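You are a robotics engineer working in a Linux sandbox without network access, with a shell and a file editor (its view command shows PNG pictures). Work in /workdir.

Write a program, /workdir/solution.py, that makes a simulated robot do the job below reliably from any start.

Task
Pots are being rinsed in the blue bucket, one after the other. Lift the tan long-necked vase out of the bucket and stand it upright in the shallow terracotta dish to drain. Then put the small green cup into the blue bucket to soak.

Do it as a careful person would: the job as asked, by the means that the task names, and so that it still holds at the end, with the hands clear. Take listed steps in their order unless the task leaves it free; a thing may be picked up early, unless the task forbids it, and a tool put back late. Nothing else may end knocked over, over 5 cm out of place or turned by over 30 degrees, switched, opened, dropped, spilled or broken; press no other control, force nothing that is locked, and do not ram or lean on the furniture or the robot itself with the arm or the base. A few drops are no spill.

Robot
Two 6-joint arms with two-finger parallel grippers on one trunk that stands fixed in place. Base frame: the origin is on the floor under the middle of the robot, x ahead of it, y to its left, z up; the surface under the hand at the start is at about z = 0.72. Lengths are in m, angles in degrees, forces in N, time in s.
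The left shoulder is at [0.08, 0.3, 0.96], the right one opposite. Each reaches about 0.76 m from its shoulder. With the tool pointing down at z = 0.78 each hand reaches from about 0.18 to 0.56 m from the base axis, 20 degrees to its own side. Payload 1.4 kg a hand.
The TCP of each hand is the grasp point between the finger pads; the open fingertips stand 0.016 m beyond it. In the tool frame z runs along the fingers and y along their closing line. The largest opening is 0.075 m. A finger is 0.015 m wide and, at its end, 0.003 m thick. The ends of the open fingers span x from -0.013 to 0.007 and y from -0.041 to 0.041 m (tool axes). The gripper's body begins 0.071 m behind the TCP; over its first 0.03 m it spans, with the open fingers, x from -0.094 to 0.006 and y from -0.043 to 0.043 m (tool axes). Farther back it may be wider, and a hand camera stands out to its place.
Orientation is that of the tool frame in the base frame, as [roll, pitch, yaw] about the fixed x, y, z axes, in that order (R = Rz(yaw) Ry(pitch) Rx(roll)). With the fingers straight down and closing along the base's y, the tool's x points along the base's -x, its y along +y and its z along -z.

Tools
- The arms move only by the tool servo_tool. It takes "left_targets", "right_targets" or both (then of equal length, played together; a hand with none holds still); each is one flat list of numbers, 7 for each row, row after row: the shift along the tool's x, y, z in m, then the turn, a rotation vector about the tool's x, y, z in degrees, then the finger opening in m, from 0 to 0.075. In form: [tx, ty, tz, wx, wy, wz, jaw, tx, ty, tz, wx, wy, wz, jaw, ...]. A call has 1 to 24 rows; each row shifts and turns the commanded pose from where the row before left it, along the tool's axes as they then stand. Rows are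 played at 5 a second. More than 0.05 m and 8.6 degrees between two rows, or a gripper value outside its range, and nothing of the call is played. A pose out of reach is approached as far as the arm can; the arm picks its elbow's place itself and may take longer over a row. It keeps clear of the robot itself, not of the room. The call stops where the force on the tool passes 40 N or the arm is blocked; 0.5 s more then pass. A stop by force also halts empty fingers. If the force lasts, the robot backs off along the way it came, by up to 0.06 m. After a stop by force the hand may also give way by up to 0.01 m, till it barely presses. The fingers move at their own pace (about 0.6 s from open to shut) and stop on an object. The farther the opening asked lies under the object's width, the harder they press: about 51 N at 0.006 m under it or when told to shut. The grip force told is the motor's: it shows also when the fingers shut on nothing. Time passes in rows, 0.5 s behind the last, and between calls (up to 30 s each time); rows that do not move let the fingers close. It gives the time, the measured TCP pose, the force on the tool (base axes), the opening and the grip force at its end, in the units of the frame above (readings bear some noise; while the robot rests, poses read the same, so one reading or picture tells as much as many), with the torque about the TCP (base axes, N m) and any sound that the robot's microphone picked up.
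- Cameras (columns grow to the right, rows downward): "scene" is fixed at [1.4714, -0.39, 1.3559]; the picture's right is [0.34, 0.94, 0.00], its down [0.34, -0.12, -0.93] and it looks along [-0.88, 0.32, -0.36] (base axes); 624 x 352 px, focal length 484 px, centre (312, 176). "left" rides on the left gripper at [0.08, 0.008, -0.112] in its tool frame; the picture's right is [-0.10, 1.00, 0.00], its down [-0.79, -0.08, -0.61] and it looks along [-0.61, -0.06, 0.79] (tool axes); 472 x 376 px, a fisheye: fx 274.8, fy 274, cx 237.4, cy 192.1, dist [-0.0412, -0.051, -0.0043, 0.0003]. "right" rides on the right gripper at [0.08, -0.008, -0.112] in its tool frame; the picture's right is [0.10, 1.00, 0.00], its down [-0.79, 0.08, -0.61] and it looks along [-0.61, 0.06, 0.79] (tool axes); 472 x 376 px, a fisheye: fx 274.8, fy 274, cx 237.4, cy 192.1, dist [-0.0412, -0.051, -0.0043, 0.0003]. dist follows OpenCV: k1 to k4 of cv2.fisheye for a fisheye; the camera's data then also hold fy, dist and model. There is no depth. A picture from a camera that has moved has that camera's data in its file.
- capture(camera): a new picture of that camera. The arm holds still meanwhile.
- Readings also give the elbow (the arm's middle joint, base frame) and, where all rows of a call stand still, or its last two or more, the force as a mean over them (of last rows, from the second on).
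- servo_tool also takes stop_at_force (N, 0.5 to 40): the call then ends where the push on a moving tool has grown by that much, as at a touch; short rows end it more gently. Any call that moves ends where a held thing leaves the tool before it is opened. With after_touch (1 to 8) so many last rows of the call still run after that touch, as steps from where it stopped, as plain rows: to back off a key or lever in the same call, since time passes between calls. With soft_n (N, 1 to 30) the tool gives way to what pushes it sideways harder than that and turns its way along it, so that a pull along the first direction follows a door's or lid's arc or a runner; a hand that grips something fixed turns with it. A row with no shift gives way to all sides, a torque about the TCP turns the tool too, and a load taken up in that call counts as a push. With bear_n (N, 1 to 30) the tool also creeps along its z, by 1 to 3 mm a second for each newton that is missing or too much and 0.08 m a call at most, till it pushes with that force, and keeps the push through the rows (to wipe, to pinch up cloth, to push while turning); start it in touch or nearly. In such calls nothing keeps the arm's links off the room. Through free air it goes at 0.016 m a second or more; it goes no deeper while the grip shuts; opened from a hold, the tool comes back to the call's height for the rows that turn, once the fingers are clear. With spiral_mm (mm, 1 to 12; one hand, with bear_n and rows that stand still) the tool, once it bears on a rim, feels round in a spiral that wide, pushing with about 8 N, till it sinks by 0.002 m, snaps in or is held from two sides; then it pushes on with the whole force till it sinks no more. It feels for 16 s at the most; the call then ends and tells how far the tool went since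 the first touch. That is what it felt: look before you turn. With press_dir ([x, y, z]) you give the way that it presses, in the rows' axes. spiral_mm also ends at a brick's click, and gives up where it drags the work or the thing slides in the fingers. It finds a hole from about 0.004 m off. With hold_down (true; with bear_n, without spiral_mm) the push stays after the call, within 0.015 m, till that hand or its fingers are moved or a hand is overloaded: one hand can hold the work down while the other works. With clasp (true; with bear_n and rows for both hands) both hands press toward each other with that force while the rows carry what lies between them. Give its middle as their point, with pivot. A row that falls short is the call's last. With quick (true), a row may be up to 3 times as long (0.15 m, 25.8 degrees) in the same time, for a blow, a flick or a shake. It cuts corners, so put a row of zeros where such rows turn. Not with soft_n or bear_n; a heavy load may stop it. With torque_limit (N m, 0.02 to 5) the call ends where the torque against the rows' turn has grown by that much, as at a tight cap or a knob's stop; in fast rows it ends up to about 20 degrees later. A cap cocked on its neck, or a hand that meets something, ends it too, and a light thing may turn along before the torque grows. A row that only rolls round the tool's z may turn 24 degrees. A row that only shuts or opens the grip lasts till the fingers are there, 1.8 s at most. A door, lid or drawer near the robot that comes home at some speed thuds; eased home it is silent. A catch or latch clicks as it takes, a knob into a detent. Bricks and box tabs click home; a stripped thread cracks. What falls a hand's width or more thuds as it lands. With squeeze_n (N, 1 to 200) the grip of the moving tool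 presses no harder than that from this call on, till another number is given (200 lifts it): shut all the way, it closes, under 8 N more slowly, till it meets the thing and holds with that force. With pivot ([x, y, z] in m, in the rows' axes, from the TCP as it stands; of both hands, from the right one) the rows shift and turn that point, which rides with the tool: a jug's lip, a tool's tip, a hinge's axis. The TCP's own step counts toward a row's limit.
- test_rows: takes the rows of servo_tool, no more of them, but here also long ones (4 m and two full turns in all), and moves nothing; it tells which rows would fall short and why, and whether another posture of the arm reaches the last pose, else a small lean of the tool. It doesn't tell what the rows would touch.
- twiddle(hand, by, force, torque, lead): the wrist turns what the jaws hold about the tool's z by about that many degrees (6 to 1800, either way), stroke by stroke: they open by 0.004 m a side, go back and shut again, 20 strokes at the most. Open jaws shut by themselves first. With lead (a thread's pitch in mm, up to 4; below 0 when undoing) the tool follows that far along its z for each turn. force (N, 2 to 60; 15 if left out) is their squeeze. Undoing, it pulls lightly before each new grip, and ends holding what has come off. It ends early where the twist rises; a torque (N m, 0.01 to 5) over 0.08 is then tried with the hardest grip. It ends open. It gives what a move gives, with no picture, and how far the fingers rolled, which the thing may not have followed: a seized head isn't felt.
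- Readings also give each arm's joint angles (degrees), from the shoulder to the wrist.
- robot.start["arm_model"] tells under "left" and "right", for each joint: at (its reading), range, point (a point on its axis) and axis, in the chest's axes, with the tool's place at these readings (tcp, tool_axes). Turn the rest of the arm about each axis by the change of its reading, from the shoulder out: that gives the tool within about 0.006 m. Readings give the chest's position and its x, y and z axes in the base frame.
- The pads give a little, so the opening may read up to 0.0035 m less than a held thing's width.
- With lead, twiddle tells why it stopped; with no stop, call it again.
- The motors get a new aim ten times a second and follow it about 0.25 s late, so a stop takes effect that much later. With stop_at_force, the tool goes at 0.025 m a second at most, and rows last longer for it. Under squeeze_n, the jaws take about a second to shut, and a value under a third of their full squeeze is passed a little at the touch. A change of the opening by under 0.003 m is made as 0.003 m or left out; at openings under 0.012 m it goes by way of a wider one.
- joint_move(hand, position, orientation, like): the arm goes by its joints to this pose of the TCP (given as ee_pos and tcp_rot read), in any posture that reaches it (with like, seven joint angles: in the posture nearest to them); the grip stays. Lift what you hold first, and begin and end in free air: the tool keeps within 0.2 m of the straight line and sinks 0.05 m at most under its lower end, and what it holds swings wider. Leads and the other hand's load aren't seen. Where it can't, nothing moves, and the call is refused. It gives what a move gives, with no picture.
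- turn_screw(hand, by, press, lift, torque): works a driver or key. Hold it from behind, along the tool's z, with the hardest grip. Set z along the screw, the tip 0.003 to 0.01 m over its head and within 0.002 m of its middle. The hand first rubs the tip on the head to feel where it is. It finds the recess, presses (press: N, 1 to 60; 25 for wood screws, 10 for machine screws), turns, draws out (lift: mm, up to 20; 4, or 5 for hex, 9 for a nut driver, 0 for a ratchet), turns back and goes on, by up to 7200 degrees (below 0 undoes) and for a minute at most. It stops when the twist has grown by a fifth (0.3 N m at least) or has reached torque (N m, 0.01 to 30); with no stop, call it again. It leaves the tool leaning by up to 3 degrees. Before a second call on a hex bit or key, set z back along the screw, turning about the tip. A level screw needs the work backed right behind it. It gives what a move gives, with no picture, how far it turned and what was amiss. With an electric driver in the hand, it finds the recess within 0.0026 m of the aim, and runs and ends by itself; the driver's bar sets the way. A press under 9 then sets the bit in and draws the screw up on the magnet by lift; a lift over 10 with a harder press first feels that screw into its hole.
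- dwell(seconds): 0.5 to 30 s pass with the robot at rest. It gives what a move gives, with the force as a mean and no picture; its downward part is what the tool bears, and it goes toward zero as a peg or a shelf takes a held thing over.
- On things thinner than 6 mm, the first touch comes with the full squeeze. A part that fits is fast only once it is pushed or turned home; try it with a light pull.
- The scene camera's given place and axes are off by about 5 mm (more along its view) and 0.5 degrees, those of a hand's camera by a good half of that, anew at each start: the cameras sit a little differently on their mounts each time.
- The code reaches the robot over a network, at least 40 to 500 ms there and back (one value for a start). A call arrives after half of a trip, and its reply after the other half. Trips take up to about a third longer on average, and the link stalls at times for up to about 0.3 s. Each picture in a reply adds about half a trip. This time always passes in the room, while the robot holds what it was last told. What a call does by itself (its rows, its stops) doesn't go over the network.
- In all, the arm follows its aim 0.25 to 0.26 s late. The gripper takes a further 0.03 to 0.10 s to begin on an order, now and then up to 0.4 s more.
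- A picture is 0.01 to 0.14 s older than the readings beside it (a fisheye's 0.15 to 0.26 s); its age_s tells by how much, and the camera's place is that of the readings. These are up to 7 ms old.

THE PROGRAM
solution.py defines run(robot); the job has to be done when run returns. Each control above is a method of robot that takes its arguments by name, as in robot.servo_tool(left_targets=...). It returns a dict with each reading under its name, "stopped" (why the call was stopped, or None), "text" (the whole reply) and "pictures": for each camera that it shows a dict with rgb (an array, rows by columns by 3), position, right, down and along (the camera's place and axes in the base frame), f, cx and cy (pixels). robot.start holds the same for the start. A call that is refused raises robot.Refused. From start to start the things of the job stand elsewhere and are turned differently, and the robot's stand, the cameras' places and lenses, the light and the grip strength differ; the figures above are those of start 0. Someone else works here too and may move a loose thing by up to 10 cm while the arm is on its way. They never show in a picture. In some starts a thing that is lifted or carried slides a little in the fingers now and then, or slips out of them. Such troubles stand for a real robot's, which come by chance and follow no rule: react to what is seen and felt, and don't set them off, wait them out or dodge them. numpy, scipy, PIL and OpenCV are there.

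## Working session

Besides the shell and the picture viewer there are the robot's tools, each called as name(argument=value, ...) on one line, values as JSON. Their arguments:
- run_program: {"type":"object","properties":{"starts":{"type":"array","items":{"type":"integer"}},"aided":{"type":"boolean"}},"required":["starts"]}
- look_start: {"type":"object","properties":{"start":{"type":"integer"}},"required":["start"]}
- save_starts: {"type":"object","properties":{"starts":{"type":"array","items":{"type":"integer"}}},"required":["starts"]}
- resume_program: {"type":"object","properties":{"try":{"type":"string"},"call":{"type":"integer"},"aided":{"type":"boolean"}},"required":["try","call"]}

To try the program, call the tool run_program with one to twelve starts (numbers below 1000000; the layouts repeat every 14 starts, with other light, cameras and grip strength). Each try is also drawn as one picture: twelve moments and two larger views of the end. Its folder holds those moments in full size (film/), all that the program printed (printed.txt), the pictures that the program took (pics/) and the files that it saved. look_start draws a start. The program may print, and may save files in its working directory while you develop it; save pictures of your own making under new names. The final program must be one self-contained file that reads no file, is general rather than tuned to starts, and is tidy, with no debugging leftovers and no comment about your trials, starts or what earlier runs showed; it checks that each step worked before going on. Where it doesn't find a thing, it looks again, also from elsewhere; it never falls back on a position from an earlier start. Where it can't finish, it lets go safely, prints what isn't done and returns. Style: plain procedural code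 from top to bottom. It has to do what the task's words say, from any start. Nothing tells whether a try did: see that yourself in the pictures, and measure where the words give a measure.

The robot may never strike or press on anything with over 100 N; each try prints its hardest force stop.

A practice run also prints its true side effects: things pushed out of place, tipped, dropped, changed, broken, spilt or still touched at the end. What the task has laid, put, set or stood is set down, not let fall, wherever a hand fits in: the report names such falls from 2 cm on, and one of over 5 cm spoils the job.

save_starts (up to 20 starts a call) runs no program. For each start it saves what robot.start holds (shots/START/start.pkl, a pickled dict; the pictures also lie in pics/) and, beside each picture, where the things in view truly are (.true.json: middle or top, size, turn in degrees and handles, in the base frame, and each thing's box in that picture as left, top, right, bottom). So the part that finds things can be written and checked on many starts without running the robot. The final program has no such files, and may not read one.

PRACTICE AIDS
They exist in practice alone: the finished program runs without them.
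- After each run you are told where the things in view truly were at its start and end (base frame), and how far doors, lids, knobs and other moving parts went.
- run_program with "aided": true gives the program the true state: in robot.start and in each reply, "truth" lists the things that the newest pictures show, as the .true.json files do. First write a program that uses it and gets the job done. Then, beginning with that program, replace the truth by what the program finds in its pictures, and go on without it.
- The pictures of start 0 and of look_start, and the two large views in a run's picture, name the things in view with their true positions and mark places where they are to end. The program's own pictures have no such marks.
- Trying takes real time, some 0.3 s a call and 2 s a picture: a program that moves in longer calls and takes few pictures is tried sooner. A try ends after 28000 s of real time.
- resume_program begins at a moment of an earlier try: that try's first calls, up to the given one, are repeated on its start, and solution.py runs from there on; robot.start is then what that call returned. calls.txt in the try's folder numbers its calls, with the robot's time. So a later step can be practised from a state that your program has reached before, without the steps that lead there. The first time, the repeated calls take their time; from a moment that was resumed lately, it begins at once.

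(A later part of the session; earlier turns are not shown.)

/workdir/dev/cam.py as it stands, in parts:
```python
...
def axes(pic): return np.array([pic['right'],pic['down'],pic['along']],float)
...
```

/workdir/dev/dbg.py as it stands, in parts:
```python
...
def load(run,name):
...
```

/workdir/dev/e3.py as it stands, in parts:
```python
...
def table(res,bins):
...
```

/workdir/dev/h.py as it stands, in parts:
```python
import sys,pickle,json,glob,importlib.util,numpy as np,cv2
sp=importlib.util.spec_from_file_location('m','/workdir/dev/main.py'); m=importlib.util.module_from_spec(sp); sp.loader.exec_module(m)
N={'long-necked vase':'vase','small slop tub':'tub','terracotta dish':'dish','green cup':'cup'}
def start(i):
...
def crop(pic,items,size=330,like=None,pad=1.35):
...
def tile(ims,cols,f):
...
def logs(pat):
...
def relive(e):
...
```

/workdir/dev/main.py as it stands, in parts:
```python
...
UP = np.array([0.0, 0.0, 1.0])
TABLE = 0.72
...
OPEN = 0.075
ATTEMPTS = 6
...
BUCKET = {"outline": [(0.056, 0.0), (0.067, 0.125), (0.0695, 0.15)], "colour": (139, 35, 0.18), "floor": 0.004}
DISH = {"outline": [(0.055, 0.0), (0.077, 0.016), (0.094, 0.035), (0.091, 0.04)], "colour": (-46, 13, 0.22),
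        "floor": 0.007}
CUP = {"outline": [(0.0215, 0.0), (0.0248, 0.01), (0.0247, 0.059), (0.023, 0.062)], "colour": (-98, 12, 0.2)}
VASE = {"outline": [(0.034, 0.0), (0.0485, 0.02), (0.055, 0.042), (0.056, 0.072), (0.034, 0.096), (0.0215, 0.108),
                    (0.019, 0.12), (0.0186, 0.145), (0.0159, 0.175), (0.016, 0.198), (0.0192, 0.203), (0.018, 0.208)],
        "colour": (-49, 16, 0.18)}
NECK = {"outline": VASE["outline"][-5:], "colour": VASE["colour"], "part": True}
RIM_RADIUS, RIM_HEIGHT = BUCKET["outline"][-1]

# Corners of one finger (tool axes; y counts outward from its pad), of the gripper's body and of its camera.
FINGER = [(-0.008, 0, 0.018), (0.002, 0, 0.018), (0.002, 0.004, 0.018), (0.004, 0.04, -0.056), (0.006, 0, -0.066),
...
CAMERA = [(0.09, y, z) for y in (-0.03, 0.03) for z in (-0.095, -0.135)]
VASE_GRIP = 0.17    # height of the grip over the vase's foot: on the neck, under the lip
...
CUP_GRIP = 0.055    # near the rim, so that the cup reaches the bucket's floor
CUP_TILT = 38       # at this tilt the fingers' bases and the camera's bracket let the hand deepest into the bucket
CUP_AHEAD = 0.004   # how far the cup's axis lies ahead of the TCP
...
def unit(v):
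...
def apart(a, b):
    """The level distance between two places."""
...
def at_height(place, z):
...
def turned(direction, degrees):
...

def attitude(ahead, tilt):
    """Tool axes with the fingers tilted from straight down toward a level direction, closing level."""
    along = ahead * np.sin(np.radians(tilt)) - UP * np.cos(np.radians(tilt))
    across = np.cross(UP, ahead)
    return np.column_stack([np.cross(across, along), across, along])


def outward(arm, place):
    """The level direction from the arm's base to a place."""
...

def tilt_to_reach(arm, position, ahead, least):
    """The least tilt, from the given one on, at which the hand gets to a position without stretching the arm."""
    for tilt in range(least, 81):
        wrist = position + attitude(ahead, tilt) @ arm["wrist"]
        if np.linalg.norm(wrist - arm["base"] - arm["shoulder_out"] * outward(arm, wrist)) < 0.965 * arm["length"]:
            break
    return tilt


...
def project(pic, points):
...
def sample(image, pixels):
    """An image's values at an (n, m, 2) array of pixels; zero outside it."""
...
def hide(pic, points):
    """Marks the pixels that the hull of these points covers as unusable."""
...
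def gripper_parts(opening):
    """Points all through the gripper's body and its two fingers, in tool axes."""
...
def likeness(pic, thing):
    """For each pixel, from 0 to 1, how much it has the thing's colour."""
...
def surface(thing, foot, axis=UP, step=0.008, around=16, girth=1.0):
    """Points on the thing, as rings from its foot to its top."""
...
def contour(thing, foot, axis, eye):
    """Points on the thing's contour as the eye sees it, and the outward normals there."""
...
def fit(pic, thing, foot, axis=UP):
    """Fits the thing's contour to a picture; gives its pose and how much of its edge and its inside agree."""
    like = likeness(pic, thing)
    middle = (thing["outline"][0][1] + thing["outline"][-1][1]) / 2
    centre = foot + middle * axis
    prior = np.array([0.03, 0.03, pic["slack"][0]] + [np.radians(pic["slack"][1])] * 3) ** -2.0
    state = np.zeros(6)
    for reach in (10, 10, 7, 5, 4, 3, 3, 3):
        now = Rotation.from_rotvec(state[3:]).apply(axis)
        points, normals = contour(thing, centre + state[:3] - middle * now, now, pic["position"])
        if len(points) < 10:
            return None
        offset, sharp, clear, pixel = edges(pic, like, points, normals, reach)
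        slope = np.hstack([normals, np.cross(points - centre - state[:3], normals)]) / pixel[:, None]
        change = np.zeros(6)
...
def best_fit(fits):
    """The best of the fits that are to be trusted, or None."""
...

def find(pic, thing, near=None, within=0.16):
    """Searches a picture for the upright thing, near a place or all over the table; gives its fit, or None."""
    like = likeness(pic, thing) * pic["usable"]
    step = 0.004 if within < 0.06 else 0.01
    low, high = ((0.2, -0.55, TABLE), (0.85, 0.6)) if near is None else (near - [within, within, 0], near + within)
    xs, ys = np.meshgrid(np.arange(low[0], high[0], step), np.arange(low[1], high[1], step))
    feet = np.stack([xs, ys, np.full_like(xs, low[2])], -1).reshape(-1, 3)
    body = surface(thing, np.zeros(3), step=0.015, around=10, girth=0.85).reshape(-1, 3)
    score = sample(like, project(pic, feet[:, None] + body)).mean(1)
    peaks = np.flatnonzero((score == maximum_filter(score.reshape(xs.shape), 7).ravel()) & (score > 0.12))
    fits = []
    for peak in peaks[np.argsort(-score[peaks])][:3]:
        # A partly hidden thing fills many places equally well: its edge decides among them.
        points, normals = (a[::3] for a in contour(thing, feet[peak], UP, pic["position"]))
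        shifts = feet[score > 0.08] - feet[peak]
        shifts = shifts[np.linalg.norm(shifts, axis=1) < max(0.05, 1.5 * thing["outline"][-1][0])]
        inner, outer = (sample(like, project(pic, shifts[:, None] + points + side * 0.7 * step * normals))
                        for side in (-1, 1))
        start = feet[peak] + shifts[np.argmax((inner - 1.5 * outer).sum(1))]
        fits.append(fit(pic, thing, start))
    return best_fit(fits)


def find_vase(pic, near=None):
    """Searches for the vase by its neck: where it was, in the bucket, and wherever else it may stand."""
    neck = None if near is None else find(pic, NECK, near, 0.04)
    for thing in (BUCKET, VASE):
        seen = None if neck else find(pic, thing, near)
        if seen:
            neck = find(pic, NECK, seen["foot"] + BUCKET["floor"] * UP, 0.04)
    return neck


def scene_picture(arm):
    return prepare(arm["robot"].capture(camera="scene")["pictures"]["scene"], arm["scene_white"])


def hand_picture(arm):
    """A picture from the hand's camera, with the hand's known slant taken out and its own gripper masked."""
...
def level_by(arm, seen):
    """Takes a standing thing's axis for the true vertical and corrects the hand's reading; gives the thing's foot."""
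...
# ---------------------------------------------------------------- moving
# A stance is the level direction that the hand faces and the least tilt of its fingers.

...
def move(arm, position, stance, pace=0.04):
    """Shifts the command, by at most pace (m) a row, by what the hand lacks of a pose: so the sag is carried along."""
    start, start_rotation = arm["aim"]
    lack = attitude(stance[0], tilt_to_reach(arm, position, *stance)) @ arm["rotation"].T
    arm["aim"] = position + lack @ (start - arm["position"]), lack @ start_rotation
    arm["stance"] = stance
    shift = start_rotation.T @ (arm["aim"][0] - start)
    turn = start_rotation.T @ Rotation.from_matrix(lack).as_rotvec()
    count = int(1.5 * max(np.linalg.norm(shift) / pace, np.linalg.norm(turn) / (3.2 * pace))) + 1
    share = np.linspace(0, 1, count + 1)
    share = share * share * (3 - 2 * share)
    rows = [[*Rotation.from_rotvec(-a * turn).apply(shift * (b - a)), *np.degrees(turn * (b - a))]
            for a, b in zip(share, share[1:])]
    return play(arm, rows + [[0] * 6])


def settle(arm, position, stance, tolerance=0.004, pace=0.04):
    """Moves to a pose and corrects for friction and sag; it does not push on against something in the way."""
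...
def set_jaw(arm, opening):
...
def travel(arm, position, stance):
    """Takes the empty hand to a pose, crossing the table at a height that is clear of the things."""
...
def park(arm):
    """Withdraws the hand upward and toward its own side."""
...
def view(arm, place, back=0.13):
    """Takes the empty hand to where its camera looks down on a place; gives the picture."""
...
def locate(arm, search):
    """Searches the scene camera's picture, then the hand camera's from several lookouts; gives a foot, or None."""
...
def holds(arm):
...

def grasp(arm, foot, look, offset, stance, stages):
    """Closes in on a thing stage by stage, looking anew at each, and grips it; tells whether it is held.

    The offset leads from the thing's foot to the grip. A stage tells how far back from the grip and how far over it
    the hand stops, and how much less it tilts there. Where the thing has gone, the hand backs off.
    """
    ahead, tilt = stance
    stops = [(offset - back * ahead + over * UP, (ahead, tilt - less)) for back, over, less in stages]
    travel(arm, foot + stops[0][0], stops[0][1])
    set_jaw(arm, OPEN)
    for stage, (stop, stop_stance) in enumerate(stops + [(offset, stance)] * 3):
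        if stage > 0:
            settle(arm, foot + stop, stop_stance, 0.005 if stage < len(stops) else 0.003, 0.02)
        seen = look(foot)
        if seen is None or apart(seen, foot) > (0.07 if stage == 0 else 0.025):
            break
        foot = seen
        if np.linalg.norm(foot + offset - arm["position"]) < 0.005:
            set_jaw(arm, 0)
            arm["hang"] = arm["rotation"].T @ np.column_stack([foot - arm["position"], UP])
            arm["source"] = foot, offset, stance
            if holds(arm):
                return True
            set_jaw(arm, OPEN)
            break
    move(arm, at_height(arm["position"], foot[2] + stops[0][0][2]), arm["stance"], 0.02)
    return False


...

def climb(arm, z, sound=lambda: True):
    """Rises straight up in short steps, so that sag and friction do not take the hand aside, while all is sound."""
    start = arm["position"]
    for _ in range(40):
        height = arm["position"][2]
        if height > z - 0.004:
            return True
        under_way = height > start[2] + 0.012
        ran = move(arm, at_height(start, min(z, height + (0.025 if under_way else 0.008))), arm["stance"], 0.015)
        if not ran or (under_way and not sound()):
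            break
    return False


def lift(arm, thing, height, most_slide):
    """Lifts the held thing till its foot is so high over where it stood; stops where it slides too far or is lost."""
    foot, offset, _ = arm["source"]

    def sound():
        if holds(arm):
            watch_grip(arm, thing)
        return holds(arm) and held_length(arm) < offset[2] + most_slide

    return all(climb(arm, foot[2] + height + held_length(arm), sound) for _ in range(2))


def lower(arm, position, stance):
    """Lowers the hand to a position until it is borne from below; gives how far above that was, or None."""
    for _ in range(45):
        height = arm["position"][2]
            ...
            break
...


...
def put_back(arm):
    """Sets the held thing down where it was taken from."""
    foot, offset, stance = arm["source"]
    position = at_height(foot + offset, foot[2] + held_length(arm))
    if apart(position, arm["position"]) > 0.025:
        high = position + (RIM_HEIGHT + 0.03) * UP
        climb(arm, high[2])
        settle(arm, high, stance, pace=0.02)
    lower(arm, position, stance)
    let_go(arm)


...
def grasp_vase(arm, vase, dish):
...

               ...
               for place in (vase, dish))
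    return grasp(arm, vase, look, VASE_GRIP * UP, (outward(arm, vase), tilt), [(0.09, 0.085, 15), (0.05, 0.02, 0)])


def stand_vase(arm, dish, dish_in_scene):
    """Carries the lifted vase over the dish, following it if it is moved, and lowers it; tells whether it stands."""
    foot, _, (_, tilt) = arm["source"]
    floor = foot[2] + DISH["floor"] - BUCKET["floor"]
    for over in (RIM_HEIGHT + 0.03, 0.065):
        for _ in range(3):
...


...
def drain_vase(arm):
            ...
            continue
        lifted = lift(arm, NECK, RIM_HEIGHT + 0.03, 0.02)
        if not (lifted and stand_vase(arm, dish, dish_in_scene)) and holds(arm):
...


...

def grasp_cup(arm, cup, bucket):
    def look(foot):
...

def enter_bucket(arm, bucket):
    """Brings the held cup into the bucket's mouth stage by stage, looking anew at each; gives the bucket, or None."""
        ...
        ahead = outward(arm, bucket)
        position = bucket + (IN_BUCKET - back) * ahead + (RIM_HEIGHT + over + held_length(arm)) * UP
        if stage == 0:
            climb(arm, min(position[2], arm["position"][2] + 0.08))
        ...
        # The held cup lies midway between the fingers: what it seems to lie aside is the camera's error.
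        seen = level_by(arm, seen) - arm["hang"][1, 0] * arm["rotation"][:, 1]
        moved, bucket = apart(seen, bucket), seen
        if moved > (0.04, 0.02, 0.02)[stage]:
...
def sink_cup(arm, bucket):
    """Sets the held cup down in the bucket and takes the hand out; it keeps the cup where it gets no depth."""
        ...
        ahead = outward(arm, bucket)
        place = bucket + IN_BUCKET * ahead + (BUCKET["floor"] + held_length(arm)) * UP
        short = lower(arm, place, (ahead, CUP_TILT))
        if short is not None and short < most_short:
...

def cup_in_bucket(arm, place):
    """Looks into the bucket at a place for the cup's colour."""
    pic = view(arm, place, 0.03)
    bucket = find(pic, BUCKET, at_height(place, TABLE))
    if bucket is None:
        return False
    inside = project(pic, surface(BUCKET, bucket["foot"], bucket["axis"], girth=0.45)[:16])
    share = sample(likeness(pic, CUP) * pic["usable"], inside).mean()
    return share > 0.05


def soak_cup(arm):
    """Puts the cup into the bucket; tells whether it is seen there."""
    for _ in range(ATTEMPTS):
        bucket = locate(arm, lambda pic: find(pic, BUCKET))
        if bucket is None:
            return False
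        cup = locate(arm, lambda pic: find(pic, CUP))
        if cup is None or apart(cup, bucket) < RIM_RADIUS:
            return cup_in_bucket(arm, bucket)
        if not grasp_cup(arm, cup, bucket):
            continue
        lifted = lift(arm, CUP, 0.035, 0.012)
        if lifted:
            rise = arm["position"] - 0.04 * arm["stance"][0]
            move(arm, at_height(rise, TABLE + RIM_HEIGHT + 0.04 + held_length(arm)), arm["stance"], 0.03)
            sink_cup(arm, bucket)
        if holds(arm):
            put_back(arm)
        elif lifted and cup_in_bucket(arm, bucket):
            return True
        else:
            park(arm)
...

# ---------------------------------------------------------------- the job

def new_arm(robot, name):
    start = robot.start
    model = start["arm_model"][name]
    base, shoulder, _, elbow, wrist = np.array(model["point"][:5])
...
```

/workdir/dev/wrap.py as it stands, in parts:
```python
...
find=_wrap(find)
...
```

```bash
cd /workdir && cat > dev/e7.py <<'E'
from h import *
ims=[]
for e in logs('010_start*'):
    if e['thing']=='CUP' and e['cam']=='right' and e['res'] and len(ims)<12:
        pic=relive(e); r=e['res']
        if 'start11' in e['run'] and e['n']>101: continue
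        ims.append(crop(pic,[(m.CUP,r['foot'],r['axis'],(255,0,0))],size=330,pad=2.2))
        print(e['run'],e['n'])
tile(ims,4,'/tmp/a.png')
E
cd dev && python3 e7.py; cd ..; python3 - <<'E'
import json,glob
for i in range(20):
    f=glob.glob(f'shots/{i}/pics/*scene*.true.json')[0]
    j=json.load(open(f)); j=j if isinstance(j,list) else j.get('things',j)
    print(i,[(t['centre'],t['yaw'],t['size']) for t in j if 'cup' in t['name']], [(t['name'],t['centre'][:2]) for t in j if t['name'] not in ('green cup','long-necked vase','terracotta dish') and t['centre'][1]<0.1])
E
```

```text
010_start11 70
010_start11 72
010_start11 75
010_start11 98
010_start3 72
010_start3 74
010_start3 81
010_start3 83
010_start3 86
010_start3 92
0 [([0.608, -0.14, 0.751], -13.0, [0.05, 0.05, 0.062])] [('small slop tub', [0.439, -0.03]), ('wooden rib', [0.422, -0.449]), ('rubber kidney rib', [0.618, -0.282]), ('wooden modeling stick', [0.584, -0.44]), ('banding wheel head', [0.719, -0.47]), ('banding wheel', [0.719, -0.47]), ('throwing sponge', [0.68, -0.04])]
1 [([0.641, -0.112, 0.751], -72.0, [0.05, 0.05, 0.062])] [('small slop tub', [0.45, 0.001]), ('wooden rib', [0.433, -0.418]), ('wooden modeling stick', [0.595, -0.409]), ('rubber kidney rib', [0.629, -0.251]), ('banding wheel head', [0.73, -0.439]), ('throwing sponge', [0.63, -0.04]), ('banding wheel', [0.73, -0.439])]
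2 [([0.583, -0.138, 0.751], -8.0, [0.05, 0.05, 0.062])] [('small slop tub', [0.45, 0.019]), ('wooden rib', [0.433, -0.4]), ('wooden modeling stick', [0.595, -0.391]), ('rubber kidney rib', [0.629, -0.233]), ('banding wheel head', [0.73, -0.421]), ('throwing sponge', [0.63, -0.04]), ('banding wheel', [0.73, -0.421])]
3 [([0.651, -0.124, 0.751], 56.0, [0.05, 0.05, 0.062])] [('small slop tub', [0.55, 0.072]), ('wooden rib', [0.533, -0.347]), ('wooden modeling stick', [0.695, -0.338]), ('rubber kidney rib', [0.729, -0.18]), ('banding wheel head', [0.83, -0.368])]
4 [([0.689, -0.122, 0.751], 138.0, [0.05, 0.05, 0.062])] [('small slop tub', [0.55, 0.012]), ('wooden rib', [0.533, -0.407]), ('wooden modeling stick', [0.695, -0.398]), ('rubber kidney rib', [0.729, -0.24]), ('throwing sponge', [0.73, -0.04])]
5 [([0.603, -0.163, 0.751], -121.0, [0.05, 0.05, 0.062])] [('small slop tub', [0.433, -0.08]), ('wooden rib', [0.416, -0.499]), ('rubber kidney rib', [0.612, -0.332]), ('wooden modeling stick', [0.578, -0.49]), ('throwing sponge', [0.68, -0.09]), ('banding wheel head', [0.713, -0.52]), ('banding wheel', [0.713, -0.52])]
6 [([0.604, -0.227, 0.751], 82.0, [0.05, 0.05, 0.062])] [('small slop tub', [0.5, 0.012]), ('wooden rib', [0.483, -0.407]), ('wooden modeling stick', [0.645, -0.398]), ('rubber kidney rib', [0.679, -0.24]), ('banding wheel head', [0.78, -0.428]), ('throwing sponge', [0.68, -0.04]), ('banding wheel', [0.78, -0.428])]
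7 [([0.563, -0.106, 0.751], 11.0, [0.05, 0.05, 0.062])] [('small slop tub', [0.384, 0.02]), ('wooden rib', [0.367, -0.399]), ('wooden modeling stick', [0.529, -0.39]), ('rubber kidney rib', [0.563, -0.232]), ('banding wheel head', [0.664, -0.42]), ('banding wheel', [0.664, -0.42]), ('throwing sponge', [0.63, 0.01]), ('mister trigger', [0.765, -0.517])]
8 [([0.68, -0.141, 0.751], 72.0, [0.05, 0.05, 0.062])] [('small slop tub', [0.441, -0.03]), ('wooden rib', [0.424, -0.449]), ('rubber kidney rib', [0.62, -0.282]), ('wooden modeling stick', [0.586, -0.44]), ('banding wheel head', [0.721, -0.47]), ('banding wheel', [0.721, -0.47]), ('throwing sponge', [0.68, -0.04])]
9 [([0.612, -0.182, 0.751], 45.0, [0.05, 0.05, 0.062])] [('small slop tub', [0.442, -0.03]), ('wooden rib', [0.425, -0.449]), ('rubber kidney rib', [0.621, -0.282]), ('wooden modeling stick', [0.587, -0.44]), ('banding wheel head', [0.722, -0.47]), ('banding wheel', [0.722, -0.47]), ('throwing sponge', [0.68, -0.04])]
10 [([0.564, -0.145, 0.751], 74.0, [0.05, 0.05, 0.062])] [('small slop tub', [0.416, -0.03]), ('wooden rib', [0.399, -0.449]), ('rubber kidney rib', [0.595, -0.282]), ('wooden modeling stick', [0.561, -0.44]), ('banding wheel head', [0.696, -0.47]), ('banding wheel', [0.696, -0.47]), ('throwing sponge', [0.63, -0.04])]
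11 [([0.568, -0.155, 0.751], -172.0, [0.05, 0.05, 0.062])] [('small slop tub', [0.45, -0.033]), ('wooden rib', [0.433, -0.452]), ('rubber kidney rib', [0.629, -0.285]), ('wooden modeling stick', [0.595, -0.443]), ('throwing sponge', [0.63, -0.09]), ('banding wheel head', [0.73, -0.473]), ('banding wheel', [0.73, -0.473])]
12 [([0.609, -0.227, 0.751], 95.0, [0.05, 0.05, 0.062])] [('small slop tub', [0.5, 0.022]), ('wooden rib', [0.483, -0.397]), ('wooden modeling stick', [0.645, -0.388]), ('rubber kidney rib', [0.679, -0.23]), ('banding wheel head', [0.78, -0.418]), ('throwing sponge', [0.68, -0.04]), ('banding wheel', [0.78, -0.418])]
13 [([0.618, -0.117, 0.751], -3.0, [0.05, 0.05, 0.062])] [('small slop tub', [0.5, -0.008]), ('wooden rib', [0.483, -0.427]), ('wooden modeling stick', [0.645, -0.418]), ('rubber kidney rib', [0.679, -0.26]), ('throwing sponge', [0.68, -0.04]), ('banding wheel head', [0.78, -0.448]), ('banding wheel', [0.78, -0.448])]
14 [([0.608, -0.14, 0.751], -13.0, [0.05, 0.05, 0.062])] [('small slop tub', [0.439, -0.03]), ('wooden rib', [0.422, -0.449]), ('rubber kidney rib', [0.618, -0.282]), ('wooden modeling stick', [0.584, -0.44]), ('banding wheel head', [0.719, -0.47]), ('banding wheel', [0.719, -0.47]), ('throwing sponge', [0.68, -0.04])]
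15 [([0.641, -0.112, 0.751], -72.0, [0.05, 0.05, 0.062])] [('small slop tub', [0.45, 0.001]), ('wooden rib', [0.433, -0.418]), ('wooden modeling stick', [0.595, -0.409]), ('rubber kidney rib', [0.629, -0.251]), ('banding wheel head', [0.73, -0.439]), ('throwing sponge', [0.63, -0.04]), ('banding wheel', [0.73, -0.439])]
16 [([0.583, -0.138, 0.751], -8.0, [0.05, 0.05, 0.062])] [('small slop tub', [0.45, 0.019]), ('wooden rib', [0.433, -0.4]), ('wooden modeling stick', [0.595, -0.391]), ('rubber kidney rib', [0.629, -0.233]), ('banding wheel head', [0.73, -0.421]), ('throwing sponge', [0.63, -0.04]), ('banding wheel', [0.73, -0.421])]
17 [([0.651, -0.124, 0.751], 56.0, [0.05, 0.05, 0.062])] [('small slop tub', [0.55, 0.072]), ('wooden rib', [0.533, -0.347]), ('wooden modeling stick', [0.695, -0.338]), ('rubber kidney rib', [0.729, -0.18]), ('banding wheel head', [0.83, -0.368])]
18 [([0.689, -0.122, 0.751], 138.0, [0.05, 0.05, 0.062])] [('small slop tub', [0.55, 0.012]), ('wooden rib', [0.533, -0.407]), ('wooden modeling stick', [0.695, -0.398]), ('rubber kidney rib', [0.729, -0.24]), ('throwing sponge', [0.73, -0.04])]
19 [([0.603, -0.163, 0.751], -121.0, [0.05, 0.05, 0.062])] [('small slop tub', [0.433, -0.08]), ('wooden rib', [0.416, -0.499]), ('rubber kidney rib', [0.612, -0.332]), ('wooden modeling stick', [0.578, -0.49]), ('throwing sponge', [0.68, -0.09]), ('banding wheel head', [0.713, -0.52]), ('banding wheel', [0.713, -0.52])]
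```

View /tmp/a.png

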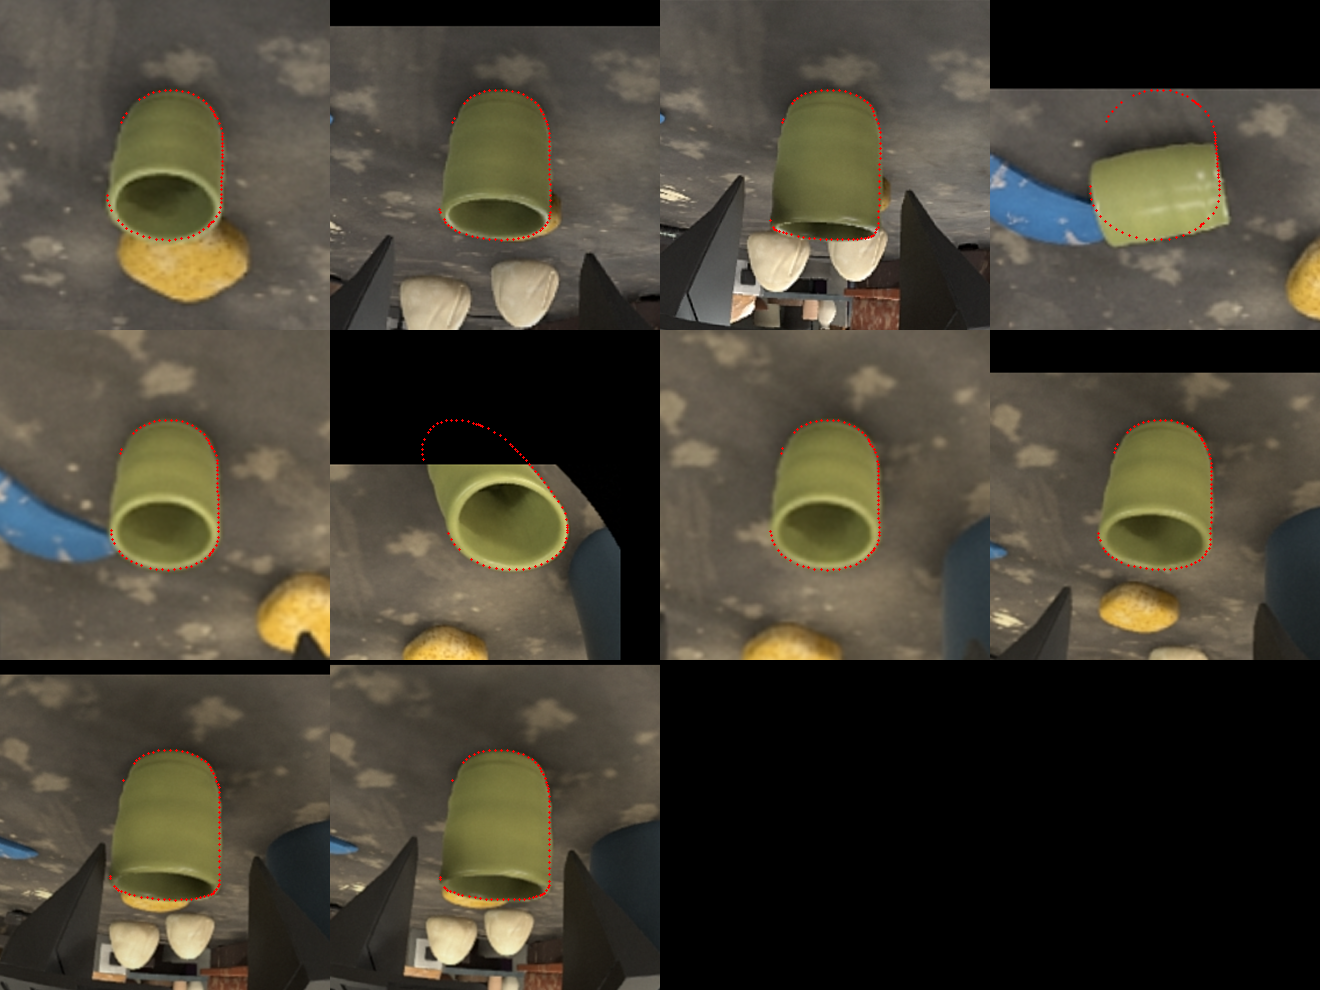

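```bash
cd /workdir/dev && cat > e8.py <<'E'
from h import *
import pickle
s,T=start(3)
md=s['arm_model']['right']; print({k:np.round(v,3).tolist() for k,v in md.items()})
class R: start=s
a=m.new_arm(R,'right'); print(a['base'],a['shoulder_out'],a['length'],a['wrist'])
ims=[]
for e in logs('010_start3'):
    if e['thing']=='BUCKET' and e['n'] in(131,149):
        pic=relive(e); print(e['n'],e['args'],e['res'])
        old=m.best_fit
        m.best_fit=lambda f:(print([(x['foot'].round(3),round(x['edge'],2),round(x['fill'],2),round(x['doubt'],4)) for x in f if x]),old(f))[1]
        m.find(pic,m.BUCKET,*e['args'][0]); m.best_fit=old
        ims+= [pic['rgb'].astype(np.uint8),np.dstack([(m.likeness(pic,m.BUCKET)*255).astype(np.uint8),(m.likeness(pic,m.CUP)*255).astype(np.uint8),(pic['usable']*90).astype(np.uint8)])]
tile(ims,2,'/tmp/a.png')
E
python3 e8.py
```

```text
Traceback (most recent call last):
  File "/workdir/dev/e8.py", line 4, in <module>
    md=s['arm_model']['right']; print({k:np.round(v,3).tolist() for k,v in md.items()})
                                         ~~~~~~~~^^^^^
numpy._core._exceptions._UFuncOutputCastingError: Cannot cast ufunc 'multiply' output from dtype('float64') to dtype('bool') with casting rule 'same_kind'
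```

View /tmp/a.png

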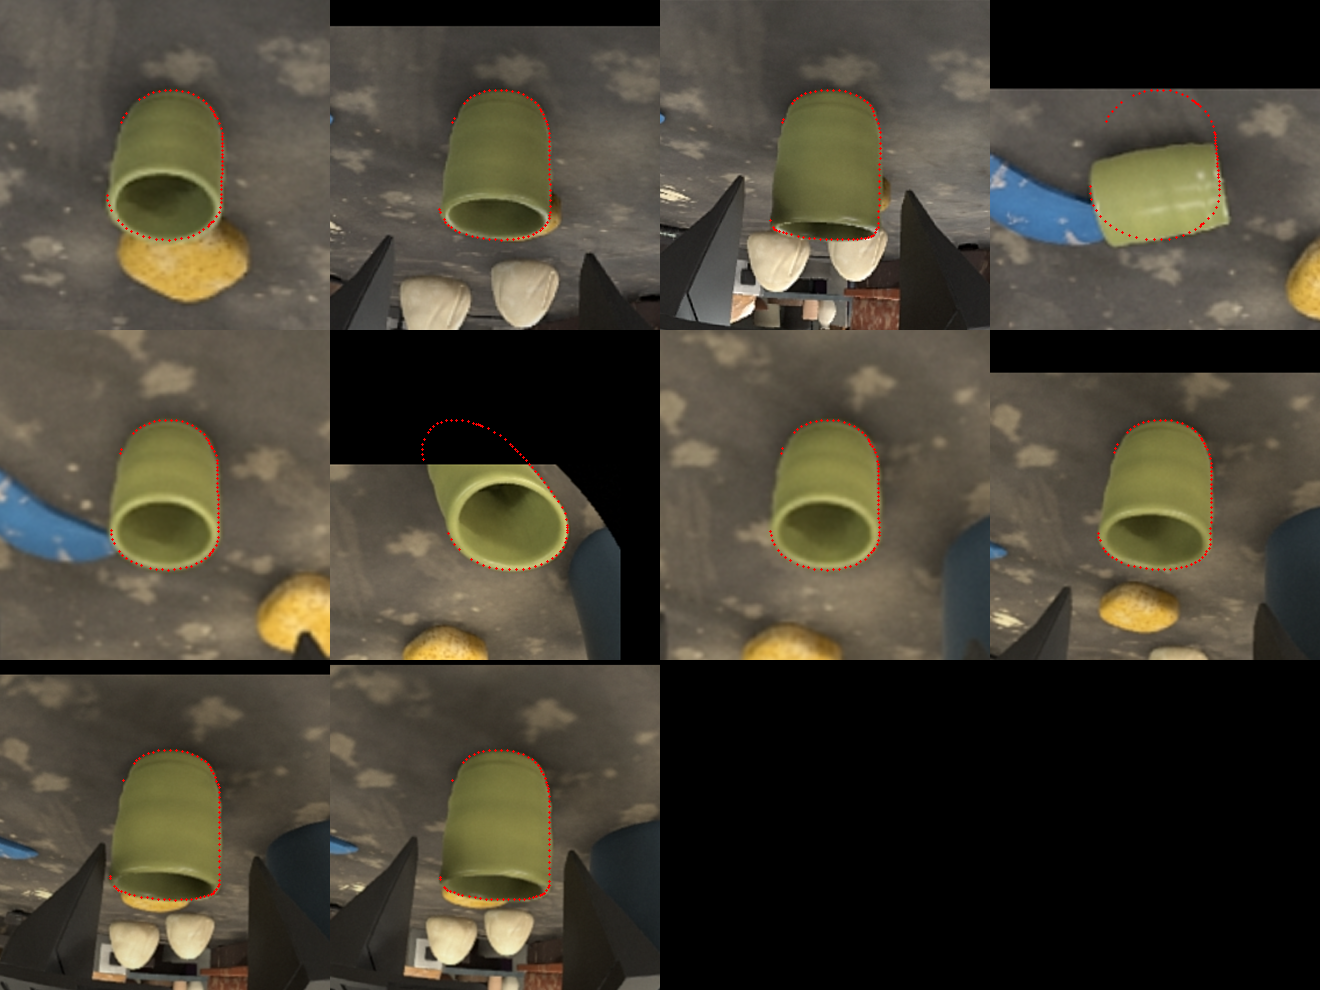

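```bash
cd /workdir/dev && sed -i 's/print({k:np.round(v,3).tolist() for k,v in md.items()})/print(md)/' e8.py && python3 e8.py
```

```text
{'at': [-0.26, 26.79, 0.0, 93.16, 59.45, 89.77, -0.27], 'range': [[-148.0, 173.0], [-88.0, 118.0], [0.0, 0.0], [2.0, 175.0], [-88.0, 88.0], [2.0, 178.0], [-118.0, 118.0]], 'point': [[0.06, -0.3, -0.0409], [0.08, -0.3001, 0.0], [0.08, -0.3001, 0.0], [0.199, -0.3006, 0.2357], [0.4412, -0.3017, 0.1653], [0.4815, -0.3019, 0.0917], [0.4424, -0.3016, 0.056]], 'axis': [[0.0, 0.0, 1.0], [0.0045, 1.0, 0.0], [0.0, 0.0, 0.0], [0.0045, 1.0, 0.0], [0.0045, 1.0, 0.0], [-0.9999, 0.0045, -0.0105], [0.0105, 0.004, -0.9999]], 'slides': [False, False, False, False, False, False, False], 'tcp': [0.3997, -0.3011, -0.0754], 'tool_axes': [[-0.9999, -0.0002, -0.0105], [-0.0002, 1.0, 0.004], [0.0105, 0.004, -0.9999]]}
[ 0.06   -0.2999  0.9601] 0.020000249998437525 0.5162638890646478 [-0.04402308  0.0003545  -0.24024258]
131 ((array([0.54803892, 0.07134584, 0.72      ]),), {}) None
[(array([0.699, 0.119, 0.721]), np.float64(0.16), np.float32(0.62), np.float64(0.02))]
149 ((array([0.54932919, 0.07337573, 0.72      ]),), {}) {'foot': array([0.54532673, 0.0877312 , 0.73614346]), 'axis': array([-0.01676803, -0.01874228,  0.99968373]), 'edge': np.float64(1.0), 'fill': np.float32(0.8983601), 'doubt': np.float64(0.0024879765798187393)}
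[(array([0.545, 0.088, 0.736]), np.float64(1.0), np.float32(0.9), np.float64(0.0025))]
```

View /tmp/a.png

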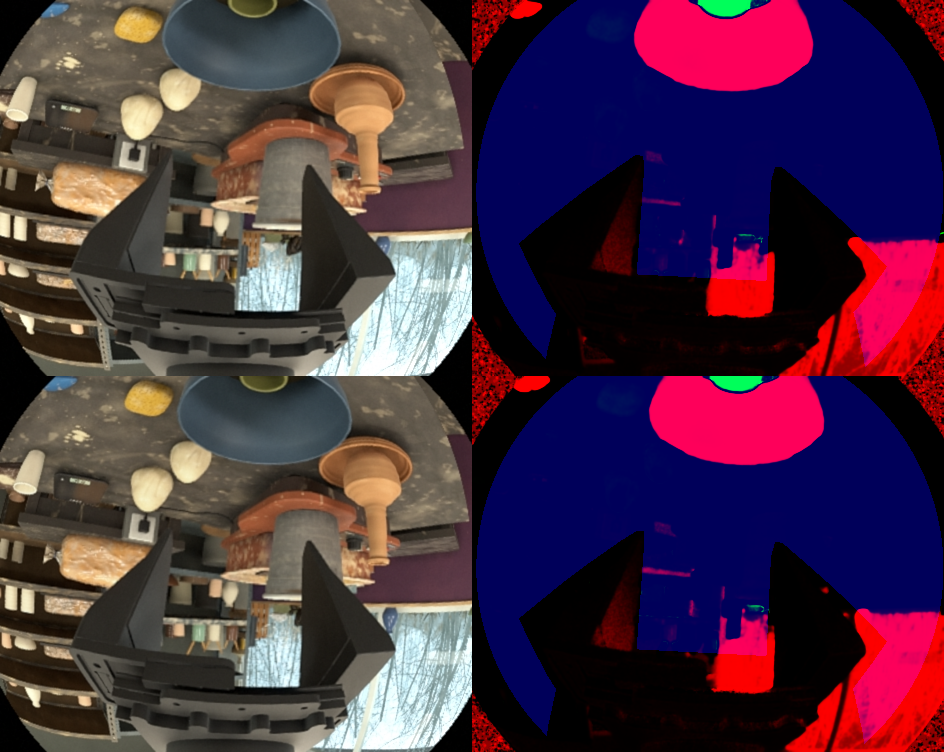

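```bash
cd /workdir && cp dev/main.py dev/main_v2.py && python3 - <<'E'
s=open('dev/main.py').read()
def rep(a,b,n=1):
    global s
    assert s.count(a)==n,(a,s.count(a))
    s=s.replace(a,b)

rep('''RIM_RADIUS, RIM_HEIGHT = BUCKET["outline"][-1]
''','''RIM_RADIUS, RIM_HEIGHT = BUCKET["outline"][-1]
CUP_RADIUS, CUP_HEIGHT = np.max(CUP["outline"], 0)
''')
rep('''def attitude(ahead, tilt):
    """Tool axes with the fingers tilted from straight down toward a level direction, closing level."""
    along = ahead * np.sin(np.radians(tilt)) - UP * np.cos(np.radians(tilt))
    across = np.cross(UP, ahead)
    return np.column_stack([np.cross(across, along), across, along])
''','''def attitude(ahead, tilt, roll=0):
    """Tool axes with the fingers tilted from straight down toward a level direction; unrolled, they close level."""
    along = ahead * np.sin(np.radians(tilt)) - UP * np.cos(np.radians(tilt))
    across = Rotation.from_rotvec(np.radians(roll) * along).apply(np.cross(UP, ahead))
    return np.column_stack([np.cross(across, along), across, along])
''')
rep('''def tilt_to_reach(arm, position, ahead, least):''','''def tilt_to_reach(arm, position, ahead, least, roll=0):''')
rep('''attitude(ahead, tilt) @ arm["wrist"]''','''attitude(ahead, tilt, roll) @ arm["wrist"]''')
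rep('''    prior = np.array([0.03, 0.03, pic["slack"][0]] + [np.radians(pic["slack"][1])] * 3) ** -2.0
''','''    prior = np.array([0.03, 0.03, pic["slack"][0], *np.radians([pic["slack"][1], pic["slack"][1], 20])]) ** -2.0
''')
a=s.index('def find(pic'); b=s.index('def find_vase')
s=s[:a]+'''def find(pic, thing, near=None, within=0.16, axis=UP):
    """Searches a picture for the thing, near a place or all over the table; gives its fit, or None."""
    like = likeness(pic, thing) * pic["usable"]
    body = surface(thing, np.zeros(3), axis, 0.015, 10, 0.85).reshape(-1, 3)
    step = 0.004 if within < 0.06 else 0.01
    if near is None:
        low, high = (0.2, -0.55, TABLE - surface(thing, np.zeros(3), axis)[..., 2].min()), (0.85, 0.6)
    else:
        low, high = near - [within, within, 0], near + within
    xs, ys = np.meshgrid(np.arange(low[0], high[0], step), np.arange(low[1], high[1], step))
    feet = np.stack([xs, ys, np.full_like(xs, low[2])], -1).reshape(-1, 3)
    pixels = project(pic, feet[:, None] + body)
    score = sample(like, pixels).mean(1) / np.maximum(sample(pic["usable"], pixels).mean(1), 0.3)
    peaks = np.flatnonzero((score == maximum_filter(score.reshape(xs.shape), 7).ravel()) & (score > 0.12))
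    fits = []
    for peak in peaks[np.argsort(-score[peaks])][:4]:
        # A partly hidden thing fills many places equally well: its edge decides among them.
        points, normals = (a[::3] for a in contour(thing, feet[peak], axis, pic["position"]))
        shifts = feet[score > 0.08] - feet[peak]
        shifts = shifts[np.linalg.norm(shifts, axis=1) < max(0.05, 1.5 * thing["outline"][-1][0])]
        inner, outer = (sample(like, project(pic, shifts[:, None] + points + side * 0.7 * step * normals))
                        for side in (-1, 1))
        fits.append(fit(pic, thing, feet[peak] + shifts[np.argmax((inner - 1.5 * outer).sum(1))], axis))
    return best_fit(fits)


'''+s[b:]
rep('''def scene_picture(arm):''','''def find_cup(pic):
    """Searches for the cup standing and, unless that fits well, lying on its side in any direction."""
    fits = [find(pic, CUP)]
    if fits[0] is None or fits[0]["edge"] < 0.75:
        fits += [find(pic, CUP, axis=turned([1.0, 0.0, 0.0], degrees)) for degrees in range(0, 360, 24)]
    return best_fit(fits)


def scene_picture(arm):''')
rep('''# A stance is the level direction that the hand faces and the least tilt of its fingers.''','''# A stance is the level direction that the hand faces, the least tilt of its fingers and, if any, their roll.''')
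rep('''    lack = attitude(stance[0], tilt_to_reach(arm, position, *stance)) @ arm["rotation"].T
''','''    lack = attitude(stance[0], tilt_to_reach(arm, position, *stance), *stance[2:]) @ arm["rotation"].T
''')
a=s.index('def grasp(arm'); b=s.index('def climb(')
s=s[:a]+'''def grasp(arm, thing, foot, axis, look, offset, stance, stages):
    """Closes in on a thing stage by stage, looking anew at each, and grips it; tells whether it is held.

    The offset leads from the thing's foot to the grip. A stage tells how far back from the grip and how far over it
    the hand stops, and how much less it tilts there. Where the thing has gone, the hand backs off.
    """
    ahead, tilt, *roll = stance
    stops = [(offset - back * ahead + over * UP, (ahead, tilt - less, *roll)) for back, over, less in stages]
    travel(arm, foot + stops[0][0], stops[0][1])
    set_jaw(arm, OPEN)
    for stage, (stop, stop_stance) in enumerate(stops + [(offset, stance)] * 3):
        if stage > 0:
            settle(arm, foot + stop, stop_stance, 0.005 if stage < len(stops) else 0.003, 0.02)
        seen = look(foot)
        if seen is None or apart(seen, foot) > (0.07 if stage == 0 else 0.025):
            break
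        foot = seen
        if np.linalg.norm(foot + offset - arm["position"]) < 0.005:
            set_jaw(arm, 0)
            arm["held"], arm["hang"] = thing, arm["rotation"].T @ np.column_stack([foot - arm["position"], axis])
            arm["source"] = at_height(foot + offset, arm["position"][2] - held_length(arm)), held_length(arm), stance
            if holds(arm):
                return True
            set_jaw(arm, OPEN)
            break
    move(arm, at_height(arm["position"], foot[2] + stops[0][0][2]), arm["stance"], 0.02)
    return False


def held_pose(arm):
    """The foot and the axis of the held thing."""
    foot, axis = (arm["rotation"] @ arm["hang"]).T
    return arm["position"] + foot, axis


def held_length(arm):
    """How far the held thing reaches under the TCP."""
    return arm["position"][2] - surface(arm["held"], *held_pose(arm))[..., 2].min()


def watch_grip(arm, part):
    """Measures anew how the held thing hangs, for it may slide; gives the picture, with the thing masked."""
    pic = hand_picture(arm)
    foot, axis = held_pose(arm)
    seen = best_fit([fit(pic, part, foot - slide * UP, axis) for slide in (0, 0.012, 0.024, 0.036)])
    if seen:
        arm["hang"] = arm["rotation"].T @ np.column_stack([seen["foot"] - arm["position"], seen["axis"]])
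    hide(pic, surface(part, *held_pose(arm), girth=1.1))
    return pic


'''+s[b:]
a=s.index('def lift(arm'); b=s.index('def lower(')
s=s[:a]+'''def lift(arm, part, most_slide):
    """Lifts the held thing higher than the bucket's rim; stops where it slides too far or is lost."""
    ground, length, _ = arm["source"]

    def sound():
        if holds(arm):
            watch_grip(arm, part)
        return holds(arm) and held_length(arm) < length + most_slide

    return all(climb(arm, ground[2] + CARRY + held_length(arm), sound) for _ in range(2))


'''+s[b:]
rep('''    foot, offset, stance = arm["source"]
    position = at_height(foot + offset, foot[2] + held_length(arm))
    if apart(position, arm["position"]) > 0.025:
        high = position + (RIM_HEIGHT + 0.03) * UP
        climb(arm, high[2])
        settle(arm, high, stance, pace=0.02)
    lower(arm, position, stance)
''','''    ground, _, stance = arm["source"]
    if apart(ground, arm["position"]) > 0.025:
        high = ground + (CARRY + held_length(arm)) * UP
        climb(arm, high[2])
        settle(arm, high, stance, pace=0.02)
    lower(arm, ground + held_length(arm) * UP, stance)
''')
rep('''CUP_RADIUS, CUP_HEIGHT = np.max(CUP["outline"], 0)
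''','''CUP_HEIGHT = CUP["outline"][-1][1]
CARRY = RIM_HEIGHT + 0.03
''')
rep('''    return grasp(arm, vase, look, VASE_GRIP * UP, (outward(arm, vase), tilt), [(0.09, 0.085, 15), (0.05, 0.02, 0)])
''','''    stages = [(0.09, 0.085, 15), (0.05, 0.02, 0)]
    return grasp(arm, VASE, vase, UP, look, VASE_GRIP * UP, (outward(arm, vase), tilt), stages)
''')
rep('''    foot, _, (_, tilt) = arm["source"]
    floor = foot[2] + DISH["floor"] - BUCKET["floor"]
    for over in (RIM_HEIGHT + 0.03, 0.065):''','''    ground, _, (_, tilt) = arm["source"]
    floor = ground[2] + DISH["floor"] - BUCKET["floor"]
    for over in (CARRY, 0.065):''')
rep('''lift(arm, NECK, RIM_HEIGHT + 0.03, 0.02)''','''lift(arm, NECK, 0.022)''')
a=s.index('def grasp_cup('); b=s.index('def enter_bucket(')
s=s[:a]+'''def hand_points(rotation):
    """Points all through the open hand with its camera, from the TCP, in base axes."""
    return np.vstack([*gripper_parts(OPEN), CAMERA]) @ rotation.T


def standing_grip(arm, foot, ahead):
    """Offset, stance and stages for taking the standing cup near its rim."""
    offset = CUP_GRIP * UP - CUP_AHEAD * ahead
    stance = ahead, tilt_to_reach(arm, foot + offset, ahead, CUP_TILT)
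    return offset, stance, [(0.07, 0.135, 10), (0.015, 0.045, 0)]


def lying_grip(arm, foot, axis, ahead):
    """Offset, stance and stages for taking the lying cup across its girth, with the fingertips just off the table."""
    offset, tilt = CUP_HEIGHT / 2 * axis, 10
    for _ in range(3):
        x, y, _ = axis @ attitude(ahead, tilt)
        roll = np.degrees(np.arctan(y / x))
        tilt = tilt_to_reach(arm, foot + offset, ahead, 10, roll)
    rotation = attitude(ahead, tilt, roll)
    over = max(0.006, -hand_points(rotation)[:, 2].min() - 0.022)
    # Taken toward its far end, it will hang low and in the middle of the bucket.
    offset = offset - 0.007 * np.sign(x) * axis + over * UP
    stages = [(way * np.sin(np.radians(tilt)), way * np.cos(np.radians(tilt)), 0) for way in (0.15, 0.055)]
    return offset, (ahead, tilt, roll), stages


def grasp_cup(arm, cup, bucket):
    """Takes the cup, standing or lying, from a side where the hand keeps off the bucket; tells whether it is held."""
    seen = find_cup(view(arm, cup))
    if seen is None:
        return False
    standing = seen["axis"][2] > 0.7
    cup, axis = (level_by(arm, seen), UP) if standing else (seen["foot"], unit(at_height(seen["axis"], 0)))

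    def look(foot):
        pic = hand_picture(arm)
        seen = find(pic, CUP, foot, 0.03, axis)
        if seen is None or seen["edge"] < 0.55 or seen["axis"] @ axis < np.cos(np.radians(15)):
            return None
        return level_by(arm, seen) if standing else seen["foot"] + CUP_HEIGHT / 2 * (seen["axis"] - axis)

    def grip(degrees):
        ahead = turned(outward(arm, cup), degrees)
        return standing_grip(arm, cup, ahead) if standing else lying_grip(arm, cup, axis, ahead)

    def merit(degrees):
        """How well the hand keeps off the bucket when it faces so far aside; a deep grip, straight out, is best."""
        offset, stance, stages = grip(degrees)
        ways = [0 * UP] + [over * UP - back * stance[0] for back, over, _ in stages]
        hand = (hand_points(attitude(*stance))[:, None] + np.linspace(ways[0], ways[1], 6) + cup + offset).reshape(-1, 3)
        gap = np.maximum(np.linalg.norm((hand - bucket)[:, :2], axis=1) - RIM_RADIUS, hand[:, 2] - TABLE - RIM_HEIGHT)
        return min(gap.min(), 0.02) - 0.0002 * abs(degrees) - offset[2]

    return grasp(arm, CUP, cup, axis, look, *grip(max(range(-60, 61, 10), key=merit)))


'''+s[b:]
rep('''        ways = [0 * UP] + [over * UP - back * stance[0] for back, over, _ in stages]
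        hand = (hand_points(attitude(*stance))[:, None] + np.linspace(ways[0], ways[1], 6) + cup + offset).reshape(-1, 3)
''','''        way = np.linspace(0 * UP, stages[0][1] * UP - stages[0][0] * stance[0], 6)
        hand = (hand_points(attitude(*stance))[:, None] + cup + offset + way).reshape(-1, 3)
''')
rep('''(RIM_HEIGHT + over + held_length(arm)) * UP
        if stage == 0:''','''(RIM_HEIGHT + over + max(held_length(arm), CUP_GRIP)) * UP
        if stage == 0:''')
rep('''(BUCKET["floor"] + held_length(arm)) * UP
        short''','''(BUCKET["floor"] + max(held_length(arm), CUP_GRIP)) * UP
        short''')
rep('''        seen = level_by(arm, seen) - arm["hang"][1, 0] * arm["rotation"][:, 1]
''','''        seen = level_by(arm, seen) - (arm["hang"][1] @ [1, CUP_HEIGHT / 2]) * arm["rotation"][:, 1]
''')
a=s.index('def cup_in_bucket('); b=s.index('# ---------------------------------------------------------------- the job')
s=s[:a]+'''def cup_in_bucket(arm, place):
    """Looks into the bucket at a place for the cup's colour, from nearer and nearer."""
    for back in (0.065, 0.03, 0.0):
        pic = view(arm, place, back)
        bucket = find(pic, BUCKET, at_height(place, TABLE))
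        if bucket:
            inside = project(pic, surface(BUCKET, bucket["foot"], bucket["axis"], girth=0.45)[:10])
            if sample(likeness(pic, CUP) * pic["usable"], inside).mean() > 0.05:
                return True
    return False


def soak_cup(arm):
    """Puts the cup into the bucket; tells whether it is seen there."""
    for _ in range(ATTEMPTS):
        bucket = locate(arm, lambda pic: find(pic, BUCKET))
        if bucket is None:
            return False
        cup = locate(arm, find_cup)
        if cup is None or apart(cup, bucket) < RIM_RADIUS:
            return cup_in_bucket(arm, bucket)
        if grasp_cup(arm, cup, bucket) and lift(arm, CUP, 0.011):
            sink_cup(arm, bucket)
            if not holds(arm) and cup_in_bucket(arm, bucket):
                return True
        if holds(arm):
            put_back(arm)
        park(arm)
    return False


'''+s[b:]
open('dev/main.py','w').write(s)
E
cat > dev/e9.py <<'E'
# replay all logged finds with the current code; report differences
from h import *
import sys,time
n=0;t0=time.time()
for e in logs(sys.argv[1]):
    if e['fn']!='find': continue
    pic=relive(e); 
    if 'slack' not in pic: continue
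    th=getattr(m,e['thing'],None)
    if th is None: continue
    r=m.find(pic,th,*e['args'][0],**e['args'][1]); o=e['res']; n+=1
    mid=th['outline'][-1][1]
    d=None if not(r and o) else np.linalg.norm(r['foot']+mid*r['axis']-o['foot']-mid*o['axis'])
    if bool(r)!=bool(o) or (d and d>0.003):
        t=e['truth'].get({'BUCKET':'tub','NECK':'vase'}.get(e['thing'],e['thing'].lower()))
        f=lambda x:x and (x['foot'].round(3),round(x['edge'],2),round(float(x['fill']),2),round(x['doubt']*1e3,1))
        print(e['run'],e['n'],e['cam'],e['thing'],'old',f(o),'new',f(r),'true',t)
print(n,time.time()-t0)
E
cd dev && python3 e9.py '010*'; python3 e9.py '008_start1[0-3]'
```

```text
010_start3 131 right BUCKET old None new (array([0.547, 0.085, 0.738]), np.float64(0.99), 0.88, np.float64(2.4)) true ((0.551, 0.075, 0.795), 0, 0.72)
77 19.838976860046387Traceback (most recent call last):
  File "/workdir/dev/e9.py", line 11, in <module>
    r=m.find(pic,th,*e['args'][0],**e['args'][1]); o=e['res']; n+=1
TypeError: find() got an unexpected keyword argument 'rise'
```

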